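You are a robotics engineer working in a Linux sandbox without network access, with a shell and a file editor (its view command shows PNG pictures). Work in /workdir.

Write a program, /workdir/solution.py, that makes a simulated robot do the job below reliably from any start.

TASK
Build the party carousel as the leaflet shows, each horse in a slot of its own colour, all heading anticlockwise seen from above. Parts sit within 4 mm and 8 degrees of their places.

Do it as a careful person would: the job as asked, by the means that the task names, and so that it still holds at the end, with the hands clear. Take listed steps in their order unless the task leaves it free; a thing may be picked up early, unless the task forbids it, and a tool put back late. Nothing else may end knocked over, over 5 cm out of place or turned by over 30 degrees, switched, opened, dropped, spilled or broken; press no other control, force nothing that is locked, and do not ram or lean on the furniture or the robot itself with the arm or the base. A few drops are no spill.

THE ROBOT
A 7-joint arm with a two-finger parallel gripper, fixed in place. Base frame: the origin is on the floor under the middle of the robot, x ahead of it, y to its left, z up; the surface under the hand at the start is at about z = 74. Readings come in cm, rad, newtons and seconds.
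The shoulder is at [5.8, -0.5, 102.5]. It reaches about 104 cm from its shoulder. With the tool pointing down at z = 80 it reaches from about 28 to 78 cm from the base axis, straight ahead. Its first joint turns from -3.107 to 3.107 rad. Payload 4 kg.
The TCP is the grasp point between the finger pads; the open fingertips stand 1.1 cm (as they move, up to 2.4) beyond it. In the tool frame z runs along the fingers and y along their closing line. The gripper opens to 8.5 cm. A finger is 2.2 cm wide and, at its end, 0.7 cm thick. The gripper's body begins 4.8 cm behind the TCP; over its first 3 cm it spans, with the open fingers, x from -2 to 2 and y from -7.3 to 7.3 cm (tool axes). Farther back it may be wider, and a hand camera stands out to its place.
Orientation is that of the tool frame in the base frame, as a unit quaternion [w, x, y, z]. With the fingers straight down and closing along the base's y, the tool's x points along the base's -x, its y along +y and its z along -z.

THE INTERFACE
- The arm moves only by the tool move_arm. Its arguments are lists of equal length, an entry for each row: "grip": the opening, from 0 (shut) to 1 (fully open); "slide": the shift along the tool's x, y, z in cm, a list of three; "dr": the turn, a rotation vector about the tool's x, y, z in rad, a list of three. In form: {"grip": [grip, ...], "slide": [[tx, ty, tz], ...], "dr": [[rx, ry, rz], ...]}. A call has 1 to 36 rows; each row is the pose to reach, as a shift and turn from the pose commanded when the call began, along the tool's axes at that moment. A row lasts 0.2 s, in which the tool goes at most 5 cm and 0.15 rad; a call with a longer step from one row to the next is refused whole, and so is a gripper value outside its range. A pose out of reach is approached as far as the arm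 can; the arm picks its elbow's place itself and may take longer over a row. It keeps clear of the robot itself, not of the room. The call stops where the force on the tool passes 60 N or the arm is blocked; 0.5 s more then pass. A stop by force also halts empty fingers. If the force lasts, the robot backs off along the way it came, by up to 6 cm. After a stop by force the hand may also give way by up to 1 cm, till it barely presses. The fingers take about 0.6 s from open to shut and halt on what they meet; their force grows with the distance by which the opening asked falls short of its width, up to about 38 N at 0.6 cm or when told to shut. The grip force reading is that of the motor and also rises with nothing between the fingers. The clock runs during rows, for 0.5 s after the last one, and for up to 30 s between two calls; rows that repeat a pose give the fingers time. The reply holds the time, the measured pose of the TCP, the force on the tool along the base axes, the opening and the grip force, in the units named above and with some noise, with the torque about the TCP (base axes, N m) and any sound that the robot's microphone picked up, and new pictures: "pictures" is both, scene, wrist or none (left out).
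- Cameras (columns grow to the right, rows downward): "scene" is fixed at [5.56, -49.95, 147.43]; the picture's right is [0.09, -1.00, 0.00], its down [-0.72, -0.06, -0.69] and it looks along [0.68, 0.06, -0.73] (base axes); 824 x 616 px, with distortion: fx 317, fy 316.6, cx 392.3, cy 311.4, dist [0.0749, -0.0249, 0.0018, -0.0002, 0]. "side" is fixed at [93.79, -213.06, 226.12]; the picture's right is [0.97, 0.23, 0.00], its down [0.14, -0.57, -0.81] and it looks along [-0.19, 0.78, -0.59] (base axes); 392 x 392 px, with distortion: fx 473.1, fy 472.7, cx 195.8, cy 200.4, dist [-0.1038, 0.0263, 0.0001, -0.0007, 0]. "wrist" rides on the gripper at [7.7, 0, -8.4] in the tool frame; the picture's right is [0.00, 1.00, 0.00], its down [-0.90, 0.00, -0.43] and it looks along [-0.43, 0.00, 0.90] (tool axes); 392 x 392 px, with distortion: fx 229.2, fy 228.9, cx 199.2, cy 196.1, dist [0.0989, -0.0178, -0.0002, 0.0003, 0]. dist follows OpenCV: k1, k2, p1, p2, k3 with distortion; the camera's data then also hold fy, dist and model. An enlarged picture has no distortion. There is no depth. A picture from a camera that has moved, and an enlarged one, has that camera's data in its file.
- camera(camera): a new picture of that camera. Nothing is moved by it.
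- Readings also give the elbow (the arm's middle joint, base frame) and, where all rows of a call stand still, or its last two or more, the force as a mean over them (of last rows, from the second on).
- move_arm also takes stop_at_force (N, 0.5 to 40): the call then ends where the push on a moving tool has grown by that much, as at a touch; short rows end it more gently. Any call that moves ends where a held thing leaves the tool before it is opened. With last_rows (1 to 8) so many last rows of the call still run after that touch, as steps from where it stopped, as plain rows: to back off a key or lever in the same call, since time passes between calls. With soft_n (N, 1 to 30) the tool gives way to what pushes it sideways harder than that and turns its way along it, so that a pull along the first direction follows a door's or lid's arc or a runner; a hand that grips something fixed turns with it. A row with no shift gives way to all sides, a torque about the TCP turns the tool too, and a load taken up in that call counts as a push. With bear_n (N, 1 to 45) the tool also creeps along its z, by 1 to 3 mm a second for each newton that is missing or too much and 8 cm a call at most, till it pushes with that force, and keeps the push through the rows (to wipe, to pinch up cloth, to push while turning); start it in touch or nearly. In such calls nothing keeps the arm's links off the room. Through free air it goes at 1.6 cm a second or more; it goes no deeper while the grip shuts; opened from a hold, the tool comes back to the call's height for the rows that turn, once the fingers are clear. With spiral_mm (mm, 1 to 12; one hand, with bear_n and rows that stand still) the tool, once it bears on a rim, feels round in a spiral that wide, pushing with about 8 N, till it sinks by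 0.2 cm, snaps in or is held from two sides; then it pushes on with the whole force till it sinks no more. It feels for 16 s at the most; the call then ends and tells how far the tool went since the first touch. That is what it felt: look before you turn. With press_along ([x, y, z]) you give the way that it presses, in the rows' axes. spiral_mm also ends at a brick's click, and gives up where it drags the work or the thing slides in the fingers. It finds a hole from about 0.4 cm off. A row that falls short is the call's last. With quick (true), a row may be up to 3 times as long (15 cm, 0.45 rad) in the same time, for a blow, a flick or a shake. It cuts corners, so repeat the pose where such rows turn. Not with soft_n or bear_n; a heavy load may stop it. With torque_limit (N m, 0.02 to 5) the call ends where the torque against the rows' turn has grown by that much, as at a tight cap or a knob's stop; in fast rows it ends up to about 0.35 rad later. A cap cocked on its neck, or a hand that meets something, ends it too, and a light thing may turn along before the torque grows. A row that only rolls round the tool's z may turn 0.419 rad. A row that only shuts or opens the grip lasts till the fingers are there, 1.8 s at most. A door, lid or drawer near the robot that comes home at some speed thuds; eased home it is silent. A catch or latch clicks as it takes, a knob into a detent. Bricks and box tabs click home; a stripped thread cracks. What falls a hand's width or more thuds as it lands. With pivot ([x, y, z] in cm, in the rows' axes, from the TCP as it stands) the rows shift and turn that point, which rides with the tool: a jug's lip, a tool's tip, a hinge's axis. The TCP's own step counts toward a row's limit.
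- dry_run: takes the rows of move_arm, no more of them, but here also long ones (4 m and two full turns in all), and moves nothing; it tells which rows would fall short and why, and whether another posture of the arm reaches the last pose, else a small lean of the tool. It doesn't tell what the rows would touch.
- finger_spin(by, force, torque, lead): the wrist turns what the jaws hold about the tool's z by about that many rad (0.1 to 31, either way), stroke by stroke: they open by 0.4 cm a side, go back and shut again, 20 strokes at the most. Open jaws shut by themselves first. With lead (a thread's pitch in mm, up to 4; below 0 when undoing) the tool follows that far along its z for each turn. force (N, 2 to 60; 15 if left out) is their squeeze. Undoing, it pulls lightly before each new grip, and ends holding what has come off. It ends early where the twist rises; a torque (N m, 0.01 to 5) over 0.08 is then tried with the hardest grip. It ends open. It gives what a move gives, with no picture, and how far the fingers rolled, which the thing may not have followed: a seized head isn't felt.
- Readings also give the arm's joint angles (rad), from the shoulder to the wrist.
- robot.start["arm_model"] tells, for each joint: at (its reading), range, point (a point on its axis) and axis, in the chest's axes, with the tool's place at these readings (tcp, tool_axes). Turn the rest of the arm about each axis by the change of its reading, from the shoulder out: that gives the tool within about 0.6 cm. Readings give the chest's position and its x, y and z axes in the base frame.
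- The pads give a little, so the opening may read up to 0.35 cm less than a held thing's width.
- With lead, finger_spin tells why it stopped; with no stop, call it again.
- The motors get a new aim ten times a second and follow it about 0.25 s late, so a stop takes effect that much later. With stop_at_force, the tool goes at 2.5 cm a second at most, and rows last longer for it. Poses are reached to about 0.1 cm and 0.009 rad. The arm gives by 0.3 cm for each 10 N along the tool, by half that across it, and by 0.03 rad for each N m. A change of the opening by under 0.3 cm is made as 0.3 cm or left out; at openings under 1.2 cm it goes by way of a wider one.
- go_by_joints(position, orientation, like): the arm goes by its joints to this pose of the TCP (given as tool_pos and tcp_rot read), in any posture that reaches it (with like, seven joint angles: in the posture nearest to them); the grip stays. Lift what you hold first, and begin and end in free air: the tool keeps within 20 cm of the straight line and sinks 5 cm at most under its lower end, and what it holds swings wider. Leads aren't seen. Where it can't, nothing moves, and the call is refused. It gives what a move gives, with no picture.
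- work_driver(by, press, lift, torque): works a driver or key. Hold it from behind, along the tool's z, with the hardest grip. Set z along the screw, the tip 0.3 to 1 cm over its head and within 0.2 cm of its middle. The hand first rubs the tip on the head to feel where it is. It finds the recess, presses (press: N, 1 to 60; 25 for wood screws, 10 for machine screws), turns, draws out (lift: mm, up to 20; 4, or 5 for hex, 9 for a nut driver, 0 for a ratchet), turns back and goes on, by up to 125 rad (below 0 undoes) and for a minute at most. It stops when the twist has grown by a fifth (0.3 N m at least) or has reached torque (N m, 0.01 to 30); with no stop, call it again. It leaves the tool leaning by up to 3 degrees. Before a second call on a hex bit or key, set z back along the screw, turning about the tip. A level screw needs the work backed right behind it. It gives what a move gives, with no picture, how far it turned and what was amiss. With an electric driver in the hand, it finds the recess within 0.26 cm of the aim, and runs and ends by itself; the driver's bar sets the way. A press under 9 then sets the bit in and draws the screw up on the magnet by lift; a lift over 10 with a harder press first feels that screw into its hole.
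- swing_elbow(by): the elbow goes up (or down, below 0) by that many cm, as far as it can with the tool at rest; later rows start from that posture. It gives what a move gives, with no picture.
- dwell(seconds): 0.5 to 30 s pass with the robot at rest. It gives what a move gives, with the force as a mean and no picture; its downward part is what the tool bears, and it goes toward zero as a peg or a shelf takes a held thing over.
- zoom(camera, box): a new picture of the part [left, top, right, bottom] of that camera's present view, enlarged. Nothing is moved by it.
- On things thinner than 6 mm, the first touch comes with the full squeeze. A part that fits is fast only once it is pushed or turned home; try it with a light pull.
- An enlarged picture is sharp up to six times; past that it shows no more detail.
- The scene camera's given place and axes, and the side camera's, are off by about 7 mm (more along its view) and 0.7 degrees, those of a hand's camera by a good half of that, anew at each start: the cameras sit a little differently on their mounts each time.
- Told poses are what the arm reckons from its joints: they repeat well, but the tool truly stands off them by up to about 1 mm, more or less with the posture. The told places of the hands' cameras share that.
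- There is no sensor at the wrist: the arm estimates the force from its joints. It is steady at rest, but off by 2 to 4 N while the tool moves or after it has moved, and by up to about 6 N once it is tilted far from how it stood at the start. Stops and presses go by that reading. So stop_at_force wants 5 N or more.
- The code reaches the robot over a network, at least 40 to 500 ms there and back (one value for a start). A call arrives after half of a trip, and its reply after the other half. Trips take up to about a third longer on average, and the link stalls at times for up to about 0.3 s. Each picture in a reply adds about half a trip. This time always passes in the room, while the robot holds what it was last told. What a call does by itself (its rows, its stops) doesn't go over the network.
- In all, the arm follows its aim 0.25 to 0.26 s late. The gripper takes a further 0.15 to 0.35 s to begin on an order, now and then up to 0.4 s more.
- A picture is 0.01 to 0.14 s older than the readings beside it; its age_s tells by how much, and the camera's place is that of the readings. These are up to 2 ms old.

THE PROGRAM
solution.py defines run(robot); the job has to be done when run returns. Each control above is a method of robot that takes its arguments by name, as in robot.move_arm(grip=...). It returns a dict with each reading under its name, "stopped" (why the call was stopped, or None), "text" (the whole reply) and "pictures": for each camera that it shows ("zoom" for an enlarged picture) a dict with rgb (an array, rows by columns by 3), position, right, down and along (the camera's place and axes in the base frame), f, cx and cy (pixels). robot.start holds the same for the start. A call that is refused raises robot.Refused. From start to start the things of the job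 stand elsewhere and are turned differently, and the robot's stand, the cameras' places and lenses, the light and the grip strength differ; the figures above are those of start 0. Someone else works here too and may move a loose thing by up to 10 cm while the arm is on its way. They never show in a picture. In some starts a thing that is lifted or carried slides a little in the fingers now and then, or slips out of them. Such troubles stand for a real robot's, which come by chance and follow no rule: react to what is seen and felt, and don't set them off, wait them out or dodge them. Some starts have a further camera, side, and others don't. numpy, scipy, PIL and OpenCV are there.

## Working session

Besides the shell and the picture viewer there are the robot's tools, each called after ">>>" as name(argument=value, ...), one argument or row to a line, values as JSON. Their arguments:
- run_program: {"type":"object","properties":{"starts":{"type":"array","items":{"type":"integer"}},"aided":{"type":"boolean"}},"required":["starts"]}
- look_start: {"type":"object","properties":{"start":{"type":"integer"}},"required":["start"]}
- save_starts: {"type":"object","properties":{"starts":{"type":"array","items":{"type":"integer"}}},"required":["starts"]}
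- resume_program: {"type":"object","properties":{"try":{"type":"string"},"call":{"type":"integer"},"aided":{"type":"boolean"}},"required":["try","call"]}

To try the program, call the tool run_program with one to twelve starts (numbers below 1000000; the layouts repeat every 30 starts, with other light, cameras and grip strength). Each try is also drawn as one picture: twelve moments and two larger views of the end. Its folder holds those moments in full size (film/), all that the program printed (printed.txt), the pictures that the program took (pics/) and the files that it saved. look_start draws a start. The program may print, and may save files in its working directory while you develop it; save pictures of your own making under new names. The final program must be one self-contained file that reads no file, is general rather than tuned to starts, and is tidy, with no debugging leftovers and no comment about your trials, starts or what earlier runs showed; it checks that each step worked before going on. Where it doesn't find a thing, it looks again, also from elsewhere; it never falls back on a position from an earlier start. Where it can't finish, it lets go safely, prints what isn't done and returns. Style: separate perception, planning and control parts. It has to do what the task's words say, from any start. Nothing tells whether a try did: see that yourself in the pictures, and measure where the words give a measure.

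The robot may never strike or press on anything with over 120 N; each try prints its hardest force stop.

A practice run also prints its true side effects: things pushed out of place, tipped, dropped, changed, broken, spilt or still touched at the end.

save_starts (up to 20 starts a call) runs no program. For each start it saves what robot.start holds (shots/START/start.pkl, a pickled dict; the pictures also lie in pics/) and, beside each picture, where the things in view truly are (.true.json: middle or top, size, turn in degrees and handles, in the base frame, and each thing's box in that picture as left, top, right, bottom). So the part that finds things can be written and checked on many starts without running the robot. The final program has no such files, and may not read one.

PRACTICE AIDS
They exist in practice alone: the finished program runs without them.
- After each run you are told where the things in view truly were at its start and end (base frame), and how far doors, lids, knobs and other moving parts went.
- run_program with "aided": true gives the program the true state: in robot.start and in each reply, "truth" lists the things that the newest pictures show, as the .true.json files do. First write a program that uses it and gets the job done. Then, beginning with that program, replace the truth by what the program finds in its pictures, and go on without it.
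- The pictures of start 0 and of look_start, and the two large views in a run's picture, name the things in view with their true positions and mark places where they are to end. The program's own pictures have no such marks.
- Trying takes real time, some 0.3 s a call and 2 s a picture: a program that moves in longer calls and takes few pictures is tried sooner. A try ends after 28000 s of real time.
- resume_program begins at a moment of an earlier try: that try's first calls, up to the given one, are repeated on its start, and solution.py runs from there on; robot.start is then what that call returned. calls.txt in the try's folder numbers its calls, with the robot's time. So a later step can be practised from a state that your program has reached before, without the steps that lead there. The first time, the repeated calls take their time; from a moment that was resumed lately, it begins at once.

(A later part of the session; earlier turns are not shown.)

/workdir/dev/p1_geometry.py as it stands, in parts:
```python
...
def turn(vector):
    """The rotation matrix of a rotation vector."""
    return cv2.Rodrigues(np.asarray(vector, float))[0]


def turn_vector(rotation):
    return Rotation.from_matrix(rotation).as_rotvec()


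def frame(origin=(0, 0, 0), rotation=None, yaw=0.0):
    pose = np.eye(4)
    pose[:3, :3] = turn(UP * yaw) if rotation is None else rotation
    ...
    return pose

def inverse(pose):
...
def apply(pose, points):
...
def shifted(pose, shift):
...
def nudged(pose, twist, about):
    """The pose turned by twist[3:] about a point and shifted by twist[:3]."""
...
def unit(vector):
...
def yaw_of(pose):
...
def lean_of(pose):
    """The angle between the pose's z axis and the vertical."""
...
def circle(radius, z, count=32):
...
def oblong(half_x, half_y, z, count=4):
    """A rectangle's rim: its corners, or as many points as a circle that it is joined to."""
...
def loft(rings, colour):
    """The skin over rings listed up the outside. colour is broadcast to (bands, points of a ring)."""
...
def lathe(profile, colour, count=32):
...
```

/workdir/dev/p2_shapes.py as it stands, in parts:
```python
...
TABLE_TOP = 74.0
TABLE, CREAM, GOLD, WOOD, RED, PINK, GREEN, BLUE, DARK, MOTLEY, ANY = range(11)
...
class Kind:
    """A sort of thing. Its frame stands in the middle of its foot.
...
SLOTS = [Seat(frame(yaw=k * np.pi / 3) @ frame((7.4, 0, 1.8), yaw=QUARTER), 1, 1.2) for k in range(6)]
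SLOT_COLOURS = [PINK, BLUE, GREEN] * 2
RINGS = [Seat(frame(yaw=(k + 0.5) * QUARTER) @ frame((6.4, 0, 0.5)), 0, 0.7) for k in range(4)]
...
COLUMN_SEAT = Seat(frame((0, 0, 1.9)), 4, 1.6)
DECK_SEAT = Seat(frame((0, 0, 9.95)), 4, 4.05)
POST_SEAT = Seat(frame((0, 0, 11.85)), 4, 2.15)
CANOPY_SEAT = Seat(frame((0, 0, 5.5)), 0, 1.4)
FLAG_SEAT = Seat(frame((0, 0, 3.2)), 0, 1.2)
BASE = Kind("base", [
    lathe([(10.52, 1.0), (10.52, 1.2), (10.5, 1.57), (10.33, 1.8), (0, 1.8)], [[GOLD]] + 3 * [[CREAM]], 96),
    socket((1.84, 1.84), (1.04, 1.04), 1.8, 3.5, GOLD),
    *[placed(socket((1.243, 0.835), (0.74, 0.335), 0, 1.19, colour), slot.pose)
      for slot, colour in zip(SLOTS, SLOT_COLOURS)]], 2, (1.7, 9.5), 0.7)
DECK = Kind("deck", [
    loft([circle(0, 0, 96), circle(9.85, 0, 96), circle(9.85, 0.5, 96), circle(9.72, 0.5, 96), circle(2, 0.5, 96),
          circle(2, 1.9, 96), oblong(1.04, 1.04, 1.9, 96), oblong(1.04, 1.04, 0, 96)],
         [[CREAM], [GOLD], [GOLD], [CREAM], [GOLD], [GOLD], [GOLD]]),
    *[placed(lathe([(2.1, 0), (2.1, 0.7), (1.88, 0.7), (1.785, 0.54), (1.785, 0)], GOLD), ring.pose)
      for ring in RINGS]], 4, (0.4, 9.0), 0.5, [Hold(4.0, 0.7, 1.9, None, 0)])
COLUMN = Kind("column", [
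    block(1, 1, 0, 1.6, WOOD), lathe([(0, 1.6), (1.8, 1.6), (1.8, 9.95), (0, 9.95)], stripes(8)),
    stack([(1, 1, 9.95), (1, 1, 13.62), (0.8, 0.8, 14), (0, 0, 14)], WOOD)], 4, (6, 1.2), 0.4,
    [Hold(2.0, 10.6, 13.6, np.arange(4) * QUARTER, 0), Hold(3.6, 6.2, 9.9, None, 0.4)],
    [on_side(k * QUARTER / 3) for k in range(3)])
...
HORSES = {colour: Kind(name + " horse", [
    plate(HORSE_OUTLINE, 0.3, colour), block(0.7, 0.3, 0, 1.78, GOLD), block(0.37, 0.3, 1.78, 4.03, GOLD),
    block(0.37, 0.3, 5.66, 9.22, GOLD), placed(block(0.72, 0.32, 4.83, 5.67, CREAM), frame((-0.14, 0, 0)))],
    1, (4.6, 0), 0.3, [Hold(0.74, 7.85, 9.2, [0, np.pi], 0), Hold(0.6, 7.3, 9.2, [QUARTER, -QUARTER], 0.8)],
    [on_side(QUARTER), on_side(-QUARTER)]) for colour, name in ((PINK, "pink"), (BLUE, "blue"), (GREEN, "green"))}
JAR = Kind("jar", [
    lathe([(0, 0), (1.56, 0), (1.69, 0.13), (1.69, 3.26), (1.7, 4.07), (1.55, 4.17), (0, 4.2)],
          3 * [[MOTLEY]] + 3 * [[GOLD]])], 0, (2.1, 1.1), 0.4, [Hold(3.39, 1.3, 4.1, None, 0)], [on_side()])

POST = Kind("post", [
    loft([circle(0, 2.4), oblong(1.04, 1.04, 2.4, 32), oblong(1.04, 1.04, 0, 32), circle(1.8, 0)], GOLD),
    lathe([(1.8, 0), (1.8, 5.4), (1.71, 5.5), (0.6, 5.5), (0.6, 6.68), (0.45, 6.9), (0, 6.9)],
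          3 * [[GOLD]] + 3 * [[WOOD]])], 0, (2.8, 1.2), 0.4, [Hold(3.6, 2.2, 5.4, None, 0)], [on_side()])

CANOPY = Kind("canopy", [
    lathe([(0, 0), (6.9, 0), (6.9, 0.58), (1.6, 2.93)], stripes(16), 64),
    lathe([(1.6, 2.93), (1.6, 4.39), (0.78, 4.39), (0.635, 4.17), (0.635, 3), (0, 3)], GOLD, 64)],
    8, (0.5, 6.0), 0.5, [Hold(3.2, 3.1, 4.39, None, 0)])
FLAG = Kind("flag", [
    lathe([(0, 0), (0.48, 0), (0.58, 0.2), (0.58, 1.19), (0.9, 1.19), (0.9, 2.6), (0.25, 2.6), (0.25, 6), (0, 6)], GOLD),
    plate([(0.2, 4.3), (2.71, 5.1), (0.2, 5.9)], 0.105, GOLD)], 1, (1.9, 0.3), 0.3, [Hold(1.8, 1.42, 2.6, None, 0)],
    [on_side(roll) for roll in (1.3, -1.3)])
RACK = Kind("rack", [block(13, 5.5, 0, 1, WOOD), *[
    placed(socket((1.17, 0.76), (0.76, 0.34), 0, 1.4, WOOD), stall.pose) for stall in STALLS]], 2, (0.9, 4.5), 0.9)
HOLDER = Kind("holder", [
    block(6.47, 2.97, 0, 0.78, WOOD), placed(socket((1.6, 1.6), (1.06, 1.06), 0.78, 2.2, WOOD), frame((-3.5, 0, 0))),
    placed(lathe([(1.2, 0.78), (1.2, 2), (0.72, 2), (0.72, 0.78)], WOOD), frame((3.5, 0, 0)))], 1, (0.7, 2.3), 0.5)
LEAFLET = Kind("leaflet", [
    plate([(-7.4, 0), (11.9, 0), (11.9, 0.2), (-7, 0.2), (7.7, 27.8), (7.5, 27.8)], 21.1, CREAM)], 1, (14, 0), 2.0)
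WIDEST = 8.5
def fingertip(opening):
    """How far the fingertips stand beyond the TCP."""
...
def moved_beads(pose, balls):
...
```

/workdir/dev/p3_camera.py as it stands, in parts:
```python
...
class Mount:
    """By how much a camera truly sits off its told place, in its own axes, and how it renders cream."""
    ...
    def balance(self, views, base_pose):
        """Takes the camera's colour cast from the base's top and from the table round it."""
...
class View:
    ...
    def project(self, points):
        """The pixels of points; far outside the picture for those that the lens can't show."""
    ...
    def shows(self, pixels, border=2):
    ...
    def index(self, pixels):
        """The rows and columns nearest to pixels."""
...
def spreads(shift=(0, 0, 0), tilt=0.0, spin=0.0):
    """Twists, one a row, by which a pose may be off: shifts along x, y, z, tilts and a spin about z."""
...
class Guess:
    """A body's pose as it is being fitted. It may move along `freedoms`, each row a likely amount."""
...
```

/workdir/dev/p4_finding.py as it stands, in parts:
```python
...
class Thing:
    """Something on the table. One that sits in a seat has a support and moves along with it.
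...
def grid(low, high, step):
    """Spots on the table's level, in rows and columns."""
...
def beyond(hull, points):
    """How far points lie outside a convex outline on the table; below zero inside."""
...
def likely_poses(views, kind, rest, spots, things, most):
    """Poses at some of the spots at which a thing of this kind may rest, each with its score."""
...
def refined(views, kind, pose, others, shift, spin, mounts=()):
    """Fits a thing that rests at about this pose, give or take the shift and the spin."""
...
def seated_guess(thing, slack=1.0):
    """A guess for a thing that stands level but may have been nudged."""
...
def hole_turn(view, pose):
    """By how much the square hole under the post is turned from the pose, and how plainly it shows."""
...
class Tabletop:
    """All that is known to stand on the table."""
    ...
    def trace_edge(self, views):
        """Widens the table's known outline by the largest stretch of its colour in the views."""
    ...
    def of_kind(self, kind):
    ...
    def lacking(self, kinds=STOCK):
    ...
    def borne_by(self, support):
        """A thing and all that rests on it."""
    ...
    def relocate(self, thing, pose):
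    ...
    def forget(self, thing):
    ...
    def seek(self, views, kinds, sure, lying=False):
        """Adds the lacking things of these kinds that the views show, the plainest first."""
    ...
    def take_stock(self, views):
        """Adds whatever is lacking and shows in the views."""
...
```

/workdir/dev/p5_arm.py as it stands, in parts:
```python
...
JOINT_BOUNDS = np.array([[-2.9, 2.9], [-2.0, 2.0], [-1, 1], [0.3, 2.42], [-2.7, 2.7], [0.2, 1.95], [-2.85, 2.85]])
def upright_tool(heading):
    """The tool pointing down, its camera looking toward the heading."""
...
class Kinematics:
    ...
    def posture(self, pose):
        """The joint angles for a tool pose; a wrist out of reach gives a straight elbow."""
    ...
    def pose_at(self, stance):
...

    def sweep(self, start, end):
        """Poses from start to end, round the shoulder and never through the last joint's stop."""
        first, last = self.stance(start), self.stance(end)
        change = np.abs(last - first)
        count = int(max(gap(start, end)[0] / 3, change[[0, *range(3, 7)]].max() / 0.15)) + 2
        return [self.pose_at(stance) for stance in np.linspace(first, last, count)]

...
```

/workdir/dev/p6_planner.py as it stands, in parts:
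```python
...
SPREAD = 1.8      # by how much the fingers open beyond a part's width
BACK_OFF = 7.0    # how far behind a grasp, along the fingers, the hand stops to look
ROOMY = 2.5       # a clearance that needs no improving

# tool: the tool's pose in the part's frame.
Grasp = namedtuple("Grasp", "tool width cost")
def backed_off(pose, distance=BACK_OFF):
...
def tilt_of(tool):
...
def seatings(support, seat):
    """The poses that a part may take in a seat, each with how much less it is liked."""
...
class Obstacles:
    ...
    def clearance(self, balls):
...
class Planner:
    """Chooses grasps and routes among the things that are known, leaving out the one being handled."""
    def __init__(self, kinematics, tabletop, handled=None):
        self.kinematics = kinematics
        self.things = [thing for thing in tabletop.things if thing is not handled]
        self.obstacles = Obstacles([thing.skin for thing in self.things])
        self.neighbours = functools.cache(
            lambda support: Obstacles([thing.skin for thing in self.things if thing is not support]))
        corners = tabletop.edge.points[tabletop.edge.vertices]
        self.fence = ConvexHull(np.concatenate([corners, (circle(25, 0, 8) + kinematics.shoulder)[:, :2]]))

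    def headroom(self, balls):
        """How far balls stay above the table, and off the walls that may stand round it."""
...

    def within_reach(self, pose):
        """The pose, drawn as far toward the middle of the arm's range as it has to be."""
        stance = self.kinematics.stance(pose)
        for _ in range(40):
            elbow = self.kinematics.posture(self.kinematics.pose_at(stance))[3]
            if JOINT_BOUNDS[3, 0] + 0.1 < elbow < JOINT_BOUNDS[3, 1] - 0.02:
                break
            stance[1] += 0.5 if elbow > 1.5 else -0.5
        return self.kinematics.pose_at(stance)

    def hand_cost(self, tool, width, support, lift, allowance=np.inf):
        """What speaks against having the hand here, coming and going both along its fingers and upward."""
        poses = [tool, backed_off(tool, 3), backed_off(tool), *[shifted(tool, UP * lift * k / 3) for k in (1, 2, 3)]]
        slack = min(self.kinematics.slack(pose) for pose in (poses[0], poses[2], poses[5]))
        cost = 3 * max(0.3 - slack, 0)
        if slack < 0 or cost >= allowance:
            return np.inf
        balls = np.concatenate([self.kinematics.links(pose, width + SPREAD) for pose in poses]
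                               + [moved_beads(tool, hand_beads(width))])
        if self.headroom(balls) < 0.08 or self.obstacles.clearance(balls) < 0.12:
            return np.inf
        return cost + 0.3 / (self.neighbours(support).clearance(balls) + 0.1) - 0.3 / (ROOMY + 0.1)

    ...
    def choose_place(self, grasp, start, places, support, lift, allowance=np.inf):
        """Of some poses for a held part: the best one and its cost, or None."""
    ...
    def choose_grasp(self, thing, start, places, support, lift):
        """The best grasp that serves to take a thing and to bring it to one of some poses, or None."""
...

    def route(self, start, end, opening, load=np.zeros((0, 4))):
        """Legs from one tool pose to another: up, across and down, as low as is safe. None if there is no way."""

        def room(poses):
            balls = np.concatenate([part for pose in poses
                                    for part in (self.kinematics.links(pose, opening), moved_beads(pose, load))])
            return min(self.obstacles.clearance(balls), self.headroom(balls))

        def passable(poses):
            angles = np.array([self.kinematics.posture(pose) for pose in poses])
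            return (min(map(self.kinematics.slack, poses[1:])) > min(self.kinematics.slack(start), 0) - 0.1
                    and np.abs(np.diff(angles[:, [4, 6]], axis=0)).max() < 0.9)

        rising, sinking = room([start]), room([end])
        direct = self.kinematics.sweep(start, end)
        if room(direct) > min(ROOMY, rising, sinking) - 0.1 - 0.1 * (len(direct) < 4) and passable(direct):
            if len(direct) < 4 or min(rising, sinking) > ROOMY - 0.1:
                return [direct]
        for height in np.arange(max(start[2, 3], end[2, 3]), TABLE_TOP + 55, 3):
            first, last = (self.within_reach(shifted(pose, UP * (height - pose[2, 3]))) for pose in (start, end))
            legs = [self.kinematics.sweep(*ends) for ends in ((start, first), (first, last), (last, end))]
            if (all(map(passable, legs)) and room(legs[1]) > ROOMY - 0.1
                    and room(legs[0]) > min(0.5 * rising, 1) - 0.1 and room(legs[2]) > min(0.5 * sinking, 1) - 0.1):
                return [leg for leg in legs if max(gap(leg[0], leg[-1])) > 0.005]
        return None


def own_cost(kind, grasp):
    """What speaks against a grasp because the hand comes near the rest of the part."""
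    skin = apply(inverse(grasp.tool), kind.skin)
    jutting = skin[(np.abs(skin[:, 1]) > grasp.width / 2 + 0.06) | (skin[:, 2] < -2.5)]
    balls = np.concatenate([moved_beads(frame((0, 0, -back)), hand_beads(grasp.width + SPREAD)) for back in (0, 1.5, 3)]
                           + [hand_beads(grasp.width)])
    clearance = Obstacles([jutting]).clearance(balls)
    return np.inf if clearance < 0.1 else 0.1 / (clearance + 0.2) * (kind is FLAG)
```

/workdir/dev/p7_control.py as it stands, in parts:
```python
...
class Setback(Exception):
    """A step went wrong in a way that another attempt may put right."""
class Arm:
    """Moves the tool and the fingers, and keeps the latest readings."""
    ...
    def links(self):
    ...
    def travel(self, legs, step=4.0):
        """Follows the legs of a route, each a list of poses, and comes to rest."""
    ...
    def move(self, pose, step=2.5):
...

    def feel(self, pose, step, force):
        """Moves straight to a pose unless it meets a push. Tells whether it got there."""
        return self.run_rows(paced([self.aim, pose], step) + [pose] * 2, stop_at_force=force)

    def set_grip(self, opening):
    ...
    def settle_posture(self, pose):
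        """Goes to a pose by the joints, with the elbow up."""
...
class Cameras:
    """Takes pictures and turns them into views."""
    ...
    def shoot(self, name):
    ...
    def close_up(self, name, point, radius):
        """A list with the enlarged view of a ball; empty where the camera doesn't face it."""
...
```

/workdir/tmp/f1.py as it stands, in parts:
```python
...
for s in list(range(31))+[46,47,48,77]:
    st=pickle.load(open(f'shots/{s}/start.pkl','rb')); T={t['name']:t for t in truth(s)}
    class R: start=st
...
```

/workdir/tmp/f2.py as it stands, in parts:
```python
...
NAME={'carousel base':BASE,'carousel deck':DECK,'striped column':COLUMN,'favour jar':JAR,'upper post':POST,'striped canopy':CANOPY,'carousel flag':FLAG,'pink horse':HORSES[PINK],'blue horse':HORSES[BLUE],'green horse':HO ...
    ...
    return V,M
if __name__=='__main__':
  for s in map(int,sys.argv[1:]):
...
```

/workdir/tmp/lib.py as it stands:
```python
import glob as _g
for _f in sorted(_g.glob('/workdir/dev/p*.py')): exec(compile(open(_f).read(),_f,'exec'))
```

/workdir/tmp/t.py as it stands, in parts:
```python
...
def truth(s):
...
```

```bash
cd /workdir; cat > dev/p8_job.py <<'E'


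# =============================================================================
# The job: looking round
# =============================================================================

LOOKOUT_HEIGHT = TABLE_TOP + 36


class Scout:
    """Carries the hand's camera about, finds the things and keeps their poses up to date."""

    def __init__(self, arm, cameras, tabletop):
        self.arm, self.cameras, self.tabletop = arm, cameras, tabletop
        self.kinematics = arm.kinematics

    def lookout(self, point, roll, height=LOOKOUT_HEIGHT):
        tool = upright_tool(self.kinematics.bearing(point) + roll)
        return self.kinematics.within_reach(frame((point[0], point[1], height), tool))

    def go(self, pose):
        """Takes the empty hand to a pose, over the top of any part that may have been moved into its way."""
        legs = Planner(self.kinematics, self.tabletop).route(self.arm.aim, pose, self.arm.grip, floor=TABLE_TOP + 19)
        if legs is None:
            raise Setback("no clear way for the hand")
        self.arm.travel(legs)

    def find_base(self):
        """Finds the base, if need be from several places, and brings the hand above it."""
        self.arm.move(shifted(self.arm.aim, UP * max(LOOKOUT_HEIGHT - self.arm.aim[2, 3], 0.5)))
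        views = [self.cameras.first["scene"]]
        for bearing in (0, -0.6, 0.6, None):
            for view in views:
                self.tabletop.seek([view], [BASE], 0.3)
            if self.tabletop.things:
                self.arm.settle_posture(self.lookout(self.tabletop.things[0].middle, 0.6))
                return self.tabletop.things[0]
            if bearing is not None:
                self.arm.settle_posture(self.lookout(turn(UP * bearing) @ [42, 0, 0], 0.6))
                views = [self.cameras.shoot("wrist"), self.cameras.shoot("scene")]
        raise Setback("the base is nowhere to be seen")

    def survey(self):
        """Finds all things, and works out from them how the cameras truly sit."""
        tabletop, wrist, scene = self.tabletop, self.cameras.mounts["wrist"], self.cameras.mounts["scene"]
        tabletop.things.clear()
        centre = self.find_base().middle
        above = []
        for roll in (0.6, 2.2, 3.8, 5.4):
            self.arm.travel([self.kinematics.sweep(self.arm.aim, self.lookout(centre, roll))])
            above.append(self.cameras.shoot("wrist"))
        aside = [self.cameras.shoot("scene")]
        tabletop.things.clear()
        tabletop.seek(above[-1:], [BASE], 0.3)
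        if not tabletop.things:
            raise Setback("the base is not where it seemed to be")
        base = tabletop.things[0]
        wrist.balance(above, base.pose)
        scene.balance(aside, base.pose)
        base.pose = refined(above, BASE, base.pose, [], 1.0, 0.05, [wrist]).pose
        tabletop.trace_edge(above + aside)
        tabletop.seek(above, [DECK, RACK, CANOPY, HOLDER], 0.45)
        self.align_wrist(above, tabletop.things)
        self.align_scene(aside, (3, 2, 1, 0.5, 0.3))
        tabletop.take_stock(above + aside)
        self.search(STOCK, lookouts=4)
        close = []
        for roll, tilt in ((4.7, 0.35), (3.1, 0), (1.2, -0.35)):
            tool = upright_tool(self.kinematics.bearing(base.middle) + roll) @ turn([0, tilt, 0])
            pose = backed_off(frame(base.middle, tool), 12)
            if Planner(self.kinematics, tabletop).room([pose], WIDEST) < 2 or self.kinematics.slack(pose) < 0:
                pose = self.lookout(base.middle, roll, TABLE_TOP + 21)
            self.go(pose)
            close.append(self.cameras.shoot("wrist"))
        if not self.follow(base, close[-1:]):
            self.align_wrist(above + close, [base])
        self.review(aside[0])

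    def align_wrist(self, views, things):
        guesses = [seated_guess(thing, 2) for thing in things]
        fit(views, guesses, self.tabletop.bodies(things), mounts=[self.cameras.mounts["wrist"]])
        for thing, guess in zip(things, guesses):
            self.tabletop.relocate(thing, guess.pose)

    def align_scene(self, views, reaches):
        guesses = [Guess(*thing.body, []) for thing in self.tabletop.things]
        fit(views, guesses, [], reaches, [self.cameras.mounts["scene"]])

    def search(self, kinds, near=None, lookouts=10):
        """Looks from one place after another till nothing of these kinds is lacking."""
        if near is None:
            spots = self.tabletop.spots(22, 4)
            middle = self.tabletop.things[0].middle
            places = [(spot, roll) for spot, roll in zip(spots, itertools.cycle((0.6, 5.6)))]
            places.sort(key=lambda place: abs(np.linalg.norm(place[0] - middle) - 30))
            poses = [self.lookout(*place) for place in places]
        else:
            poses = [self.lookout(near, roll, TABLE_TOP + 26) for roll in (0.6, 2.2, 3.8, 5.4)]
        views = []
        for pose in poses[:lookouts]:
            if not self.tabletop.lacking(kinds):
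                return
            try:
                self.go(pose)
            except Setback:
                continue
            views = views[-3:] + [self.cameras.shoot("wrist")]
            self.tabletop.trace_edge(views[-1:])
            self.tabletop.take_stock(views + [self.cameras.shoot("scene")])

    def follow(self, root, views):
        """Refits a thing that bears others, wherever nearby it now stands. Tells whether it had been moved."""
        whole, others = self.tabletop.whole(root), self.tabletop.bodies(self.tabletop.borne_by(root))
        guess = refined(views, whole.kind, root.pose, others, 0.3, 0.04)
        if guess.agreement < 0.35 and guess.count > 60:
            spots = grid(root.pose[:2, 3] - 13, root.pose[:2, 3] + 13, 0.6).reshape(-1, 3)
            for _, pose in likely_poses(views, whole.kind, np.eye(4), spots, [], 4):
                rival = refined(views, whole.kind, pose, others, 0.8, 0.2)
                guess = rival if rival.agreement > max(guess.agreement + 0.1, 0.3) else guess
        moved = gap(guess.pose, root.pose)[0] > 0.4
        if guess.agreement > 0.25:
            self.tabletop.relocate(root, guess.pose)
        return moved

    def review(self, scene, views=()):
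        """Checks in a scene view that all still stands where it stood. Tells whether anything had moved."""
        tabletop, moved = self.tabletop, False
        for thing in [thing for thing in tabletop.things if thing.support is None]:
            members = tabletop.borne_by(thing)
            guess = refined([scene], thing.kind, thing.pose, tabletop.bodies([thing]), 0.4, 0.05)
            if guess.count < 25:
                continue
            if guess.agreement > 0.4 * thing.clarity and gap(guess.pose, thing.pose)[0] < 1.5:
                thing.clarity = max(thing.clarity, guess.agreement)
            elif thing.kind is BASE:
                moved |= self.follow(thing, [scene, *views])
            elif thing.clarity > 0.4:
                tabletop.forget(thing)
                moved = True
        if moved:
            tabletop.take_stock([scene, *views])
        return moved

    def inspect(self, thing, views):
        """Refits a part that the hand is about to take. Tells whether it is there."""
        others = [other for other in self.tabletop.things if other is not thing]
        bodies = [other.body for other in others]
        poses = [thing.pose]
        if thing.kind.turns == 1 and lean_of(thing.pose) < 0.3:
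            turns = 2 if thing.support else 12
            poses = [thing.pose @ frame(yaw=k * 2 * np.pi / turns) for k in range(turns)]
        guess = max((refined(views, thing.kind, pose, bodies, 0.5, 0.15) for pose in poses),
                    key=lambda guess: guess.agreement)
        NOTE("inspect", thing, guess)
        if guess.agreement < 0.35:
            return False
        thing.pose = guess.pose
        return True


# =============================================================================
# The job: taking parts and seating them
# =============================================================================

class Builder:
    """Takes one part after another and puts it into its seat."""

    def __init__(self, robot):
        self.arm = Arm(robot)
        self.kinematics = self.arm.kinematics
        self.cameras = Cameras(robot, self.arm)
        self.tabletop = Tabletop()
        self.scout = Scout(self.arm, self.cameras, self.tabletop)
        self.held = self.grasp = None

    def planner(self, handled):
        return Planner(self.kinematics, self.tabletop, handled)

    def loose(self, kind):
        """The parts of a kind that are not on the carousel yet, those nearest to the shoulder first."""
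        built = self.tabletop.borne_by(self.tabletop.things[0])
        parts = [thing for thing in self.tabletop.of_kind(kind) if thing not in built]
        return sorted(parts, key=lambda thing: np.linalg.norm(thing.middle - self.kinematics.shoulder))

    def approach(self, part, places, support, lift):
        """Brings the open hand before a part and has a close look. Gives the grasp to take it by."""
        for _ in range(4):
            grasp = self.planner(part).choose_grasp(part, self.arm.aim, places, support, lift)
            if grasp is None:
                return None
            if gap(self.arm.aim, backed_off(part.pose @ grasp.tool))[0] < 1.5 and self.arm.grip == grasp.width + SPREAD \
                    and gap(self.arm.aim, part.pose @ grasp.tool)[1] < 0.3:
                return grasp
            self.arm.grip = grasp.width + SPREAD
            self.scout.go(backed_off(part.pose @ grasp.tool))
            self.arm.lift_elbow()
            views = [self.cameras.shoot("wrist")]
            there = self.scout.inspect(part, views)
            if not there:
                self.tabletop.forget(part.support or part)
            scene = self.cameras.shoot("scene")
            self.scout.review(scene, views)
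            if part not in self.tabletop.things:
                self.tabletop.take_stock(views + [scene])
                raise Setback(f"the {part.kind.name} was not where it had been")
        return grasp

    def take(self, part, grasp):
        """Closes the fingers on a part that the hand stands before, and lifts it clear."""
        tool = part.pose @ grasp.tool
        self.arm.steer(backed_off(tool, 4.5))
        if not self.arm.feel(self.arm.biased(tool), 0.5, 8):
            self.arm.move(backed_off(self.arm.aim))
            raise Setback(f"the fingers met something beside the {part.kind.name}")
        self.arm.steer(tool)
        hold = inverse(self.arm.pose) @ part.pose
        self.arm.set_grip(0)
        NOTE("grip", part, self.arm.opening)
        if not grasp.width - 0.35 < self.arm.opening < grasp.width + 0.25:
            self.let_go(grasp.width)
            raise Setback(f"the fingers did not close properly on the {part.kind.name}")
        self.held, self.grasp = part, grasp._replace(tool=inverse(centred(hold, grasp)))
        lift = 3.0 if part.support else 1.5
        part.support, part.clarity = None, 0.0
        self.arm.feel(shifted(self.arm.aim, UP * lift), 0.5, 20)
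        self.check_hold()

    def let_go(self, width):
        self.arm.set_grip(width + SPREAD)
        self.held = None
        self.arm.move(backed_off(self.arm.aim), 1.5)

    def check_hold(self):
        """Notes where the held part is now, or that it has left the fingers."""
        part = self.held
        part.pose = self.arm.pose @ inverse(self.grasp.tool)
        if self.arm.opening < self.grasp.width - 0.4:
            self.held = None
            self.tabletop.forget(part)
            raise Dropped(part)

    def carry(self, pose):
        """Brings the held part to a pose."""
        skin = apply(inverse(self.grasp.tool), self.held.kind.skin)
        load = np.c_[skin, np.full(len(skin), 0.2)][::len(skin) // 300 + 1]
        legs = self.planner(self.held).route(self.arm.aim, pose @ self.grasp.tool, self.grasp.width, load)
        if legs is None:
            raise Setback(f"no clear way for the {self.held.kind.name}")
        try:
            self.arm.travel(legs, 3.0)
        finally:
            self.check_hold()

    def held_guess(self, slack):
        """A guess for the held part, which may have slid and swung between the pads."""
        tool, pose = self.arm.pose, self.arm.pose @ inverse(self.grasp.tool)
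        x, y, z = tool[:3, :3].T
        round_hold = any(hold.closings is None and hold.width == self.grasp.width for hold in self.held.kind.holds)
        spin = 0.05 * slack if round_hold else 0.01
        shifts, swings = [0.1 * slack * x, 0.04 * y, 0.1 * slack * z], [0.025 * slack * y, 0.01 * np.cross(y, pose[:3, 2])]
        swings += [spin * pose[:3, 2]] if self.held.kind.turns else []
        freedoms = [[*shift, 0, 0, 0] for shift in shifts] + [[0, 0, 0, *swing] for swing in swings]
        return Guess(self.held.kind.mesh, pose, freedoms, tool[:3, 3] + z)

    def measure(self, support, views, slack):
        """Fits the held part and the carousel, or the rack, to views that show both."""
        tabletop, part = self.tabletop, self.held
        self.check_hold()
        root = support
        while root.support:
            root = root.support
        members = tabletop.borne_by(root)
        held, under = self.held_guess(slack), seated_guess(tabletop.whole(root), 0.5 * slack)
        drift = Mount([0.1, 0.1, 0.1, 0, 0, 0])
        reaches = (0.8, 0.5, 0.25, 0.1, 0.04) if slack > 1 else (0.2, 0.1, 0.04)
        fit(views, [held, under], tabletop.bodies([part, *members]), reaches, count=400)
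        NOTE("measure", part, held, under)
        if held.agreement > 0.25:
            self.grasp = self.grasp._replace(tool=inverse(held.pose) @ self.arm.pose)
            part.pose = held.pose
        if under.agreement > 0.25:
            tabletop.relocate(root, under.pose)
        elif under.count > 60:
            self.scout.follow(root, views + [self.cameras.shoot("scene")])
        return held.agreement > 0.25

    def find_hole(self):
        """Shows the post's underside to the scene camera and notes how its square hole is turned."""
        eye = self.cameras.first["scene"].pose[:3, 3]
        for tool in self.planner(self.held).showings(self.grasp, self.arm.aim, self.cameras.first["scene"])[:3]:
            self.carry(tool @ inverse(self.grasp.tool))
            views = self.cameras.close_up("scene", self.held.pose[:3, 3], 5)
            guess = self.held_guess(3)
            guess = Guess(POST_OUTSIDE, guess.start, np.r_[guess.freedoms, spreads((0.5, 0.5, 0.5))], guess.about)
            fit(views, [guess], [], (1.2, 0.6, 0.25, 0.1, 0.05))
            angle, plainness = hole_turn(views[0], guess.pose)
            NOTE("hole", self.held, guess, angle, plainness)
            if guess.agreement > 0.3 and plainness > 0.4:
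                self.grasp = self.grasp._replace(tool=frame(yaw=-angle) @ self.grasp.tool)
                return
        raise Setback("the hole under the post could not be made out")

    def insert(self, support, seat):
        """Lines the held part up over its seat and lowers it home. Tells whether it got there."""
        part, lift = self.held, seat.depth + 2.5
        choice = self.planner(part).choose_place(self.grasp, self.arm.aim, preferred(part.kind, support, seat),
                                                 support, lift)
        if choice is None:
            raise Setback(f"no room for the hand at the {part.kind.name}'s seat")
        within = inverse(support.pose) @ choice[0]
        self.carry(shifted(support.pose @ within, UP * lift))
        self.arm.lift_elbow()
        foot = (support.pose @ within)[:3, 3]
        if not self.measure(support, [self.cameras.shoot("wrist"), *self.cameras.close_up("scene", foot + UP * 2, 12)], 4):
            raise Setback(f"the {part.kind.name} could not be made out in the hand")
        for attempt in range(4):
            self.arm.steer(shifted(support.pose @ within, UP * (seat.depth + 0.5)) @ self.grasp.tool)
            foot = (support.pose @ within)[:3, 3]
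            self.measure(support, [self.cameras.shoot("wrist"), *self.cameras.close_up("scene", foot + UP * 2, 9)], 1)
            place = support.pose @ within
            self.arm.steer(shifted(place, UP * (seat.depth + 0.25)) @ self.grasp.tool, inverse(self.grasp.tool)[:3, 3])
            NOTE("before", part, place, self.arm.pose @ inverse(self.grasp.tool))
            self.arm.feel(shifted(self.arm.aim, -UP * (seat.depth + 0.4)), 0.2, 8)
            self.check_hold()
            NOTE("after", part, place, part.pose)
            if part.pose[2, 3] - place[2, 3] < 0.25:
                part.pose = place
                return True
            self.arm.move(shifted(self.arm.aim, UP * (place[2, 3] + seat.depth + 0.6 - part.pose[2, 3])), 0.5)
        return False

    def check_seated(self, part, support):
        """Looks whether a part that was let go sits where it should."""
        tabletop, base = self.tabletop, self.tabletop.things[0]
        views = [self.cameras.shoot("wrist")]
        under = seated_guess(tabletop.whole(base))
        guess = Guess(part.kind.mesh, part.pose, spreads((0.2, 0.2, 0.15), 0.03, 0.06 if part.kind.turns else 0),
                      part.pose[:3, 3])
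        members = tabletop.borne_by(base)
        fit(views, [guess, under], tabletop.bodies([part, *members]), count=400)
        place = under.pose @ inverse(base.pose) @ part.pose
        tabletop.relocate(base, under.pose)
        distance, angle = gap(guess.pose, place)
        NOTE("seated", part, guess, under, (inverse(place) @ guess.pose))
        if guess.agreement > 0.25 and distance < 0.35 and angle < 0.12:
            part.pose, part.support = place @ frame(yaw=yaw_of(inverse(place) @ guess.pose)), support
            return True
        part.pose = guess.pose
        if guess.agreement <= 0.25:
            tabletop.forget(part)
        return False

    def attempt(self, kind, support, seat):
        """One go at getting a part of a kind into a seat. Gives the part."""
        if not self.loose(kind):
            self.scout.search([kind])
        for part in self.loose(kind):
            grasp = self.approach(part, preferred(kind, support, seat), support, seat.depth + 2.5)
            if grasp:
                break
        else:
            raise Setback(f"no {kind.name} can be taken")
        self.take(part, grasp)
        if kind is POST:
            self.find_hole()
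        if not self.insert(support, seat):
            raise Setback(f"the {kind.name} does not go home")
        self.let_go(self.grasp.width)
        if not self.check_seated(part, support):
            raise Setback(f"the {kind.name} does not sit properly")
        return part

    def install(self, kind, support, seat):
        for _ in range(5):
            try:
                return self.attempt(kind, support, seat)
            except Setback as setback:
                print(f"Trying again: {setback}.")
                if self.held:
                    raise
        raise Setback(f"the {kind.name} could not be put in place")

    def build(self):
        self.scout.survey()
        base = self.tabletop.things[0]
        column = self.install(COLUMN, base, COLUMN_SEAT)
        for slot, colour in zip(SLOTS, SLOT_COLOURS):
            self.install(HORSES[colour], base, slot)
        deck = self.install(DECK, column, DECK_SEAT)
        for ring in RINGS:
            self.install(JAR, deck, ring)
        post = self.install(POST, column, POST_SEAT)
        canopy = self.install(CANOPY, post, CANOPY_SEAT)
        self.install(FLAG, canopy, FLAG_SEAT)
        self.arm.move(shifted(self.arm.aim, UP * 4))


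class Dropped(Setback):
    def __init__(self, part):
        super().__init__(f"the {part.kind.name} slipped out of the fingers")
        self.part = part


def centred(hold, grasp):
    """A part's pose in the tool frame once the pads have drawn it into line with the planned grasp."""
    planned = inverse(grasp.tool)
    swing = turn_vector(hold[:3, :3] @ planned[:3, :3].T)[1]
    pinch = np.array([0, 0, fingertip(grasp.width) - 0.8])
    shift = (apply(hold @ grasp.tool, pinch) - pinch) * [1, 0, 1]
    return nudged(planned, np.array([*shift, 0, swing, 0]), pinch)


def preferred(kind, support, seat):
    return seatings(support, seat)


def run(robot):
    Builder(robot).build()
E
python3 - <<'E'
p='dev/p5_arm.py'; s=open(p).read()
s=s.replace("""    def sweep(self, start, end):""","""    def within_reach(self, pose):
        \"\"\"The pose, drawn as far toward the middle of the arm's range as it has to be.\"\"\"
        stance = self.stance(pose)
        for _ in range(100):
            elbow = self.posture(self.pose_at(stance))[3]
            if JOINT_BOUNDS[3, 0] + 0.1 < elbow < JOINT_BOUNDS[3, 1] - 0.02:
                break
            stance[1] += 0.5 if elbow > 1.5 else -0.5
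        return self.pose_at(stance)

    def sweep(self, start, end):""")
open(p,'w').write(s)
p='dev/p6_planner.py'; s=open(p).read()
a=s.index("    def within_reach"); b=s.index("    def hand_cost")
s=s[:a]+'''    def room(self, poses, opening, load=NO_LOAD):
        """The least clearance of the robot and its load at some tool poses."""
        balls = np.concatenate([part for pose in poses
                                for part in (self.kinematics.links(pose, opening), moved_beads(pose, load))])
        return min(self.obstacles.clearance(balls), self.headroom(balls))

'''+s[b:]
s=s.replace("ROOMY = 2.5       # a clearance that needs no improving\n","ROOMY = 2.5       # a clearance that needs no improving\nNO_LOAD = np.zeros((0, 4))\n")
a=s.index("    def route("); b=s.index("def own_cost")
s=s[:a]+'''    def showings(self, grasp, start, view):
        """Tool poses over the table that turn a held part's underside to a fixed camera, the best first."""
        eye, options = view.pose[:3, 3], []
        for bearing, distance, height in itertools.product(np.arange(-0.9, 1, 0.3), (42, 52, 62, 72), (22, 30)):
            foot = self.kinematics.shoulder * [1, 1, 0] + turn(UP * bearing) @ [distance, 0, TABLE_TOP + height]
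            if beyond(self.edge, foot[None])[0] > -10 or not view.shows(view.project(foot), 40):
                continue
            sight = unit(eye - foot)
            for slant, side in itertools.product((0.5, 0.75), (-0.5, 0, 0.5)):
                down = turn(UP * side) @ turn(unit(np.cross(UP, sight)) * slant) @ sight
                for roll in np.arange(12) * np.pi / 6:
                    across = unit(np.cross(UP, down))
                    rotation = np.c_[across, np.cross(across, down), -down] @ turn(UP * roll)
                    tool = frame(foot, rotation) @ grasp.tool
                    slack = self.kinematics.slack(tool)
                    if slack > 0.1:
                        options.append((tilt_of(tool) + 1.5 * np.arccos(down @ sight) + 0.01 * gap(start, tool)[0]
                                        + 0.02 * np.linalg.norm(eye - foot) + 0.3 / slack, tool))
        tools = (tool for _, tool in sorted(options, key=lambda option: option[0]))
        return list(itertools.islice((tool for tool in tools if self.room([tool], grasp.width) >= ROOMY), 40))[::13]

    def route(self, start, end, opening, load=NO_LOAD, floor=TABLE_TOP):
        """Legs from one tool pose to another: up, across and down, as low as is safe. None if there is no way."""
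        kinematics = self.kinematics

        def room(poses):
            return self.room(poses, opening, load)

        def passable(poses):
            angles = np.array([kinematics.posture(pose) for pose in poses])
            return (min(map(kinematics.slack, poses[1:])) > min(kinematics.slack(start), 0) - 0.1
                    and np.abs(np.diff(angles[:, [4, 6]], axis=0)).max() < 0.9)

        rising, sinking = room([start]), room([end])
        direct = kinematics.sweep(start, end)
        if len(direct) < 4 and room(direct) > min(rising, sinking) - 0.2 and passable(direct):
            return [direct]
        for height in np.arange(max(start[2, 3], end[2, 3], floor), TABLE_TOP + 55, 3):
            first, last = (kinematics.within_reach(shifted(pose, UP * (height - pose[2, 3]))) for pose in (start, end))
            legs = [kinematics.sweep(*ends) for ends in ((start, first), (first, last), (last, end))]
            if (all(map(passable, legs)) and room(legs[1]) > ROOMY - 0.1
                    and room(legs[0]) > min(rising, 0.5 * rising, 1) - 0.1
                    and room(legs[2]) > min(sinking, 0.5 * sinking, 1) - 0.1):
                return [leg for leg in legs if max(gap(leg[0], leg[-1])) > 0.005] or [direct]
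        return None


'''+s[b:]
s=s.replace("        corners = tabletop.edge.points","        self.edge = tabletop.edge\n        corners = tabletop.edge.points")
open(p,'w').write(s)
p='dev/p7_control.py'; s=open(p).read()
s=s.replace('''    def feel(self''','''    def biased(self, pose):
        """What to aim at for a pose nearby, given how far the tool stands off its present aim."""
        return shifted(pose, self.aim[:3, 3] - self.pose[:3, 3])

    def steer(self, pose, point=(0, 0, 0)):
        """Moves to a pose and takes out what error is left at a point of the tool frame."""
        aim = self.biased(pose)
        for _ in range(4):
            error = apply(pose, point) - apply(self.pose, point)
            if np.linalg.norm(error * [1, 1, 0.5]) < 0.025 and gap(self.pose, pose)[1] < 0.015:
                break
            self.move(aim, 1.5)
            aim = shifted(self.aim, np.clip(apply(pose, point) - apply(self.pose, point), -0.4, 0.4))

    def lift_elbow(self):
        if self.reading["elbow"][2] < self.kinematics.elbow(self.pose)[2] - 1.5:
            self.reading = self.robot.swing_elbow(by=30)

    def feel(self''')
open(p,'w').write(s)
p='dev/p2_shapes.py'; s=open(p).read()
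s=s.replace('''POST = Kind("post", [
    loft([circle(0, 2.4), oblong(1.04, 1.04, 2.4, 32), oblong(1.04, 1.04, 0, 32), circle(1.8, 0)], GOLD),
    lathe([(1.8, 0), (1.8, 5.4), (1.71, 5.5), (0.6, 5.5), (0.6, 6.68), (0.45, 6.9), (0, 6.9)],
          3 * [[GOLD]] + 3 * [[WOOD]])]''','''POST = Kind("post", [
    lathe([(0, 0), (1.8, 0), (1.8, 5.4), (1.71, 5.5), (0.6, 5.5), (0.6, 6.68), (0.45, 6.9), (0, 6.9)],
          4 * [[GOLD]] + 3 * [[WOOD]])]''')
open(p,'w').write(s)
p='dev/p8_job.py'; s=open(p).read()
s=s.replace("POST_OUTSIDE","POST.mesh")
open(p,'w').write(s)
E
cat > tmp/harness.py <<'E'
"""dev harness: logs calls, prints notes"""
import sys,pickle,time,traceback; sys.path.insert(0,'/workdir/tmp')
import lib
from lib import *
np.set_printoptions(precision=2,suppress=True,linewidth=200)
class Proxy:
    def __init__(s,robot,logf):
        s._r=robot; s.start=robot.start; s.Refused=robot.Refused; s._f=logf; s.n=0; s.last=robot.start; s.truth={}
        pickle.dump(('start',{},robot.start),logf)
    def __getattr__(s,name):
        def call(**kw):
            r=getattr(s._r,name)(**kw); s.n+=1
            pickle.dump((name,kw,r),s._f); s._f.flush()
            if 'tool_pos' in r: s.last=r
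            if r.get('stopped'): note('STOP',None,str(r['stopped'])[:90],np.array(r['force']))
            return r
        return call
ROBOT=None; OUT=None
def fmt(x):
    if isinstance(x,Guess): return '<%.2f n%d %s>'%(x.agreement,x.count,(x.amounts@x.freedoms*[1,1,1,57.3,57.3,57.3]).round(2) if len(x.amounts) else '')
    if isinstance(x,np.ndarray) and x.shape==(4,4): return '%s%s'%(x[:3,3].round(2),(turn_vector(x[:3,:3])*57.3).round(1))
    if isinstance(x,(float,np.floating)): return '%.2f'%x
    return str(x)
def note(tag,thing,*a):
    OUT.write(' '.join(['#%d t%.0f c%.0f'%(ROBOT.n,ROBOT.last['t'],time.process_time()),tag,thing.kind.name if thing else '']+[fmt(x) for x in a])+'\n'); OUT.flush()
lib.NOTE=note
def go(robot,main=None):
    global ROBOT,OUT
    OUT=open('notes.txt','w'); ROBOT=Proxy(robot,open('log.pkl','wb'))
    lib.print=lambda *a:(note('PRINT',None,*a),print(*a))
    try: (main or lib.run)(ROBOT)
    except Exception: note('EXC',None,traceback.format_exc()); print(traceback.format_exc()[-700:])
E
cat > solution.py <<'E'
import sys; sys.path.insert(0,'/workdir/tmp')
import harness
def run(robot): harness.go(robot)
E
cat > tmp/p1.py <<'E'
# offline planner test on true layouts
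from f2 import *
lib.NOTE=lambda *a:0
def world(s):
    st=pickle.load(open(f'shots/{s}/start.pkl','rb'))
    class R: start=st
    a=Arm(R); C=Cameras(R,a); W=Tabletop()
    for t in sorted(truth(s),key=lambda t:'base' not in t['name']):
        if t['tilt']>5: continue
        k=NAME[t['name']]; P=frame(yaw=np.radians(t['yaw'])); c=np.array(t['centre'])-apply(P,k.mesh.centre); c[2]=75 if 'horse' in k.name else 74
        W.things.append(Thing(k,shifted(P,c)))
    W.trace_edge([C.first['scene']]); W.seek([C.first['scene']],[LEAFLET],.4)
    return a,C,W
if __name__=='__main__':
  for s in map(int,sys.argv[1:]):
    a,C,W=world(s); K=a.kinematics; base=W.things[0]; cur=K.within_reach(frame([*base.pose[:2,3],110],upright_tool(K.bearing(base.pose[:3,3])+1))); out=[]; t0=time.time()
    sup={}
    for kind,sn,seat in [(COLUMN,'base',COLUMN_SEAT)]+[(HORSES[c],'base',sl) for sl,c in zip(SLOTS,SLOT_COLOURS)]+[(DECK,'column',DECK_SEAT)]+[(JAR,'deck',r) for r in RINGS]+[(POST,'column',POST_SEAT),(CANOPY,'post',CANOPY_SEAT),(FLAG,'canopy',FLAG_SEAT)]:
        sup['base']=base; S=sup[sn]; built=W.borne_by(base)
        parts=sorted([t for t in W.of_kind(kind) if t not in built],key=lambda t:np.linalg.norm(t.middle-K.shoulder))
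        if not parts:
            th=Thing(kind,S.pose@seat.pose,S); W.things.append(th); sup[kind.name]=th; out.append(kind.name+':absent'); continue
        for th in parts:
            P=Planner(K,W,th); g=P.choose_grasp(th,cur,seatings(S,seat),S,seat.depth+2.5)
            if g: break
        if not g: out.append(kind.name+':NOGRASP'); th.pose=S.pose@seat.pose; th.support=S; sup[kind.name]=th; continue
        tool=th.pose@g.tool; r1=Planner(K,W).route(cur,backed_off(tool),g.width+SPREAD,floor=93)
        skin=apply(inverse(g.tool),kind.skin); load=np.c_[skin,np.full(len(skin),.2)][::len(skin)//300+1]
        cur=shifted(tool,UP*(3 if 'horse' in kind.name else 1.5)); x=''
        if kind is POST:
            sh=P.showings(g,cur,C.first['scene']); rr=[P.route(cur,t,g.width,load) is not None for t in sh]; x=' show%s'%[(round(tilt_of(t),1),r) for t,r in zip(sh,rr)]
            if any(rr): cur=sh[rr.index(True)]
        pl=P.choose_place(g,cur,seatings(S,seat),S,seat.depth+2.5)[0]
        r2=P.route(cur,shifted(pl,UP*(seat.depth+2.5))@g.tool,g.width,load)
        out.append('%s w%.1f t%.1f%s%s%s'%(kind.name[:3],g.width,tilt_of(tool),'' if r1 else ' NOROUTE1','' if r2 else ' NOROUTE2',x.replace('np.float64','')))
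        th.pose=pl; th.support=S; sup[kind.name]=th; cur=backed_off(pl@g.tool)
    print(s,'; '.join(out),'%.0fs'%(time.time()-t0),flush=True)
E
cd tmp; (python3 p1.py 0 1 2 3 > o1.txt 2>&1 & python3 p1.py 14 27 8 16 > o2.txt 2>&1; wait; cat o1.txt o2.txt)
```

```text
0 col w2.0 t0.3; pin w0.7 t0.0; blu w0.7 t0.0; gre w0.7 t0.3; pin w0.7 t0.0; blu w0.7 t0.0; gre w0.7 t0.0; dec w4.0 t0.0; jar w3.4 t0.0; jar w3.4 t0.0; jar w3.4 t0.0; jar w3.4 t0.0; pos w3.6 t0.7 show[((1.2), False), ((1.0), True), ((1.1), False), ((1.2), True)]; can w3.2 t0.0; fla w1.8 t0.0 2s
1 col w2.0 t0.0; pin w0.7 t0.0; blu w0.7 t0.0; gre w0.7 t0.0; pin w0.7 t0.0; blu w0.7 t0.0; gre w0.7 t0.0; dec w4.0 t0.0; jar w3.4 t0.0; jar w3.4 t0.0; jar w3.4 t0.3; jar w3.4 t0.5; pos w3.6 t0.0 show[((1.5), False), ((1.4), False)]; can w3.2 t0.0; fla w1.8 t0.0 2s
2 col w2.0 t0.0; pin w0.7 t0.0; blu w0.7 t0.0; gre w0.7 t0.0; pin w0.7 t0.0; blu w0.7 t0.0; gre w0.7 t0.0; dec w4.0 t0.0; jar w3.4 t0.0; jar w3.4 t0.0; jar w3.4 t0.0; jar w3.4 t0.1; pos w3.6 t0.0 show[((1.4), False), ((1.5), False), ((1.3), False), ((1.4), False)]; can w3.2 t0.0; fla w1.8 t0.0 2s
3 col w2.0 t0.0; pin w0.7 t0.0; blu w0.7 t0.0; gre w0.7 t0.3; pin w0.7 t0.0; blu w0.7 t0.0; gre w0.7 t0.0; dec w4.0 t0.0; jar w3.4 t0.0; jar w3.4 t0.0; jar w3.4 t0.0; jar w3.4 t0.0; pos w3.6 t0.4 show[((1.1), False), ((1.2), False), ((0.8), True), ((1.7), False)]; can w3.2 t0.0; fla w1.8 t0.0 2s
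14 col w2.0 t0.4; pin w0.7 t0.0; blu w0.7 t0.0; gre w0.7 t0.0; pin w0.7 t0.0; blu w0.6 t0.0; gre w0.7 t0.0; dec w4.0 t0.0; jar w3.4 t0.0; jar w3.4 t0.0; jar w3.4 t0.0; jar w3.4 t0.0; pos w3.6 t0.8 show[((0.9), False), ((0.8), False), ((0.6), False), ((0.5), False)]; can w3.2 t0.0; fla w1.8 t0.0 2s
27 col w2.0 t0.3; pin w0.7 t0.0; blu w0.7 t0.0; gre w0.7 t0.0; pin w0.7 t0.0; blu w0.7 t0.0; gre w0.7 t0.0; dec w4.0 t0.0; jar w3.4 t0.0; jar w3.4 t0.0; jar w3.4 t0.0; jar w3.4 t0.1; pos w3.6 t0.5 show[((1.2), False), ((1.1), True), ((0.9), False), ((1.3), False)]; can w3.2 t0.0; fla w1.8 t0.5 2s
8 col w2.0 t0.0; pin w0.7 t0.0; blu w0.7 t0.0; gre w0.7 t0.0; pin w0.7 t0.0; blu w0.7 t0.0; gre w0.7 t0.0; dec w4.0 t0.0; jar w3.4 t0.0; jar w3.4 t0.1; jar w3.4 t0.1; jar w3.4 t0.3; pos w3.6 t0.1 show[((1.4), False)]; can w3.2 t0.0; fla w1.8 t0.3 2s
16 col w2.0 t0.5; pin w0.7 t0.0; blu w0.7 t0.1; gre w0.7 t0.0; pin w0.7 t0.0; blu w0.7 t0.0; gre w0.7 t0.0; dec w4.0 t0.0; jar w3.4 t0.0; jar w3.4 t0.0; jar w3.4 t0.0; jar w3.4 t0.0; pos w3.6 t0.5 show[((1.1), False), ((1.4), False), ((1.2), False), ((1.2), False)]; can w3.2 t0.0; flag:absent 2s
```

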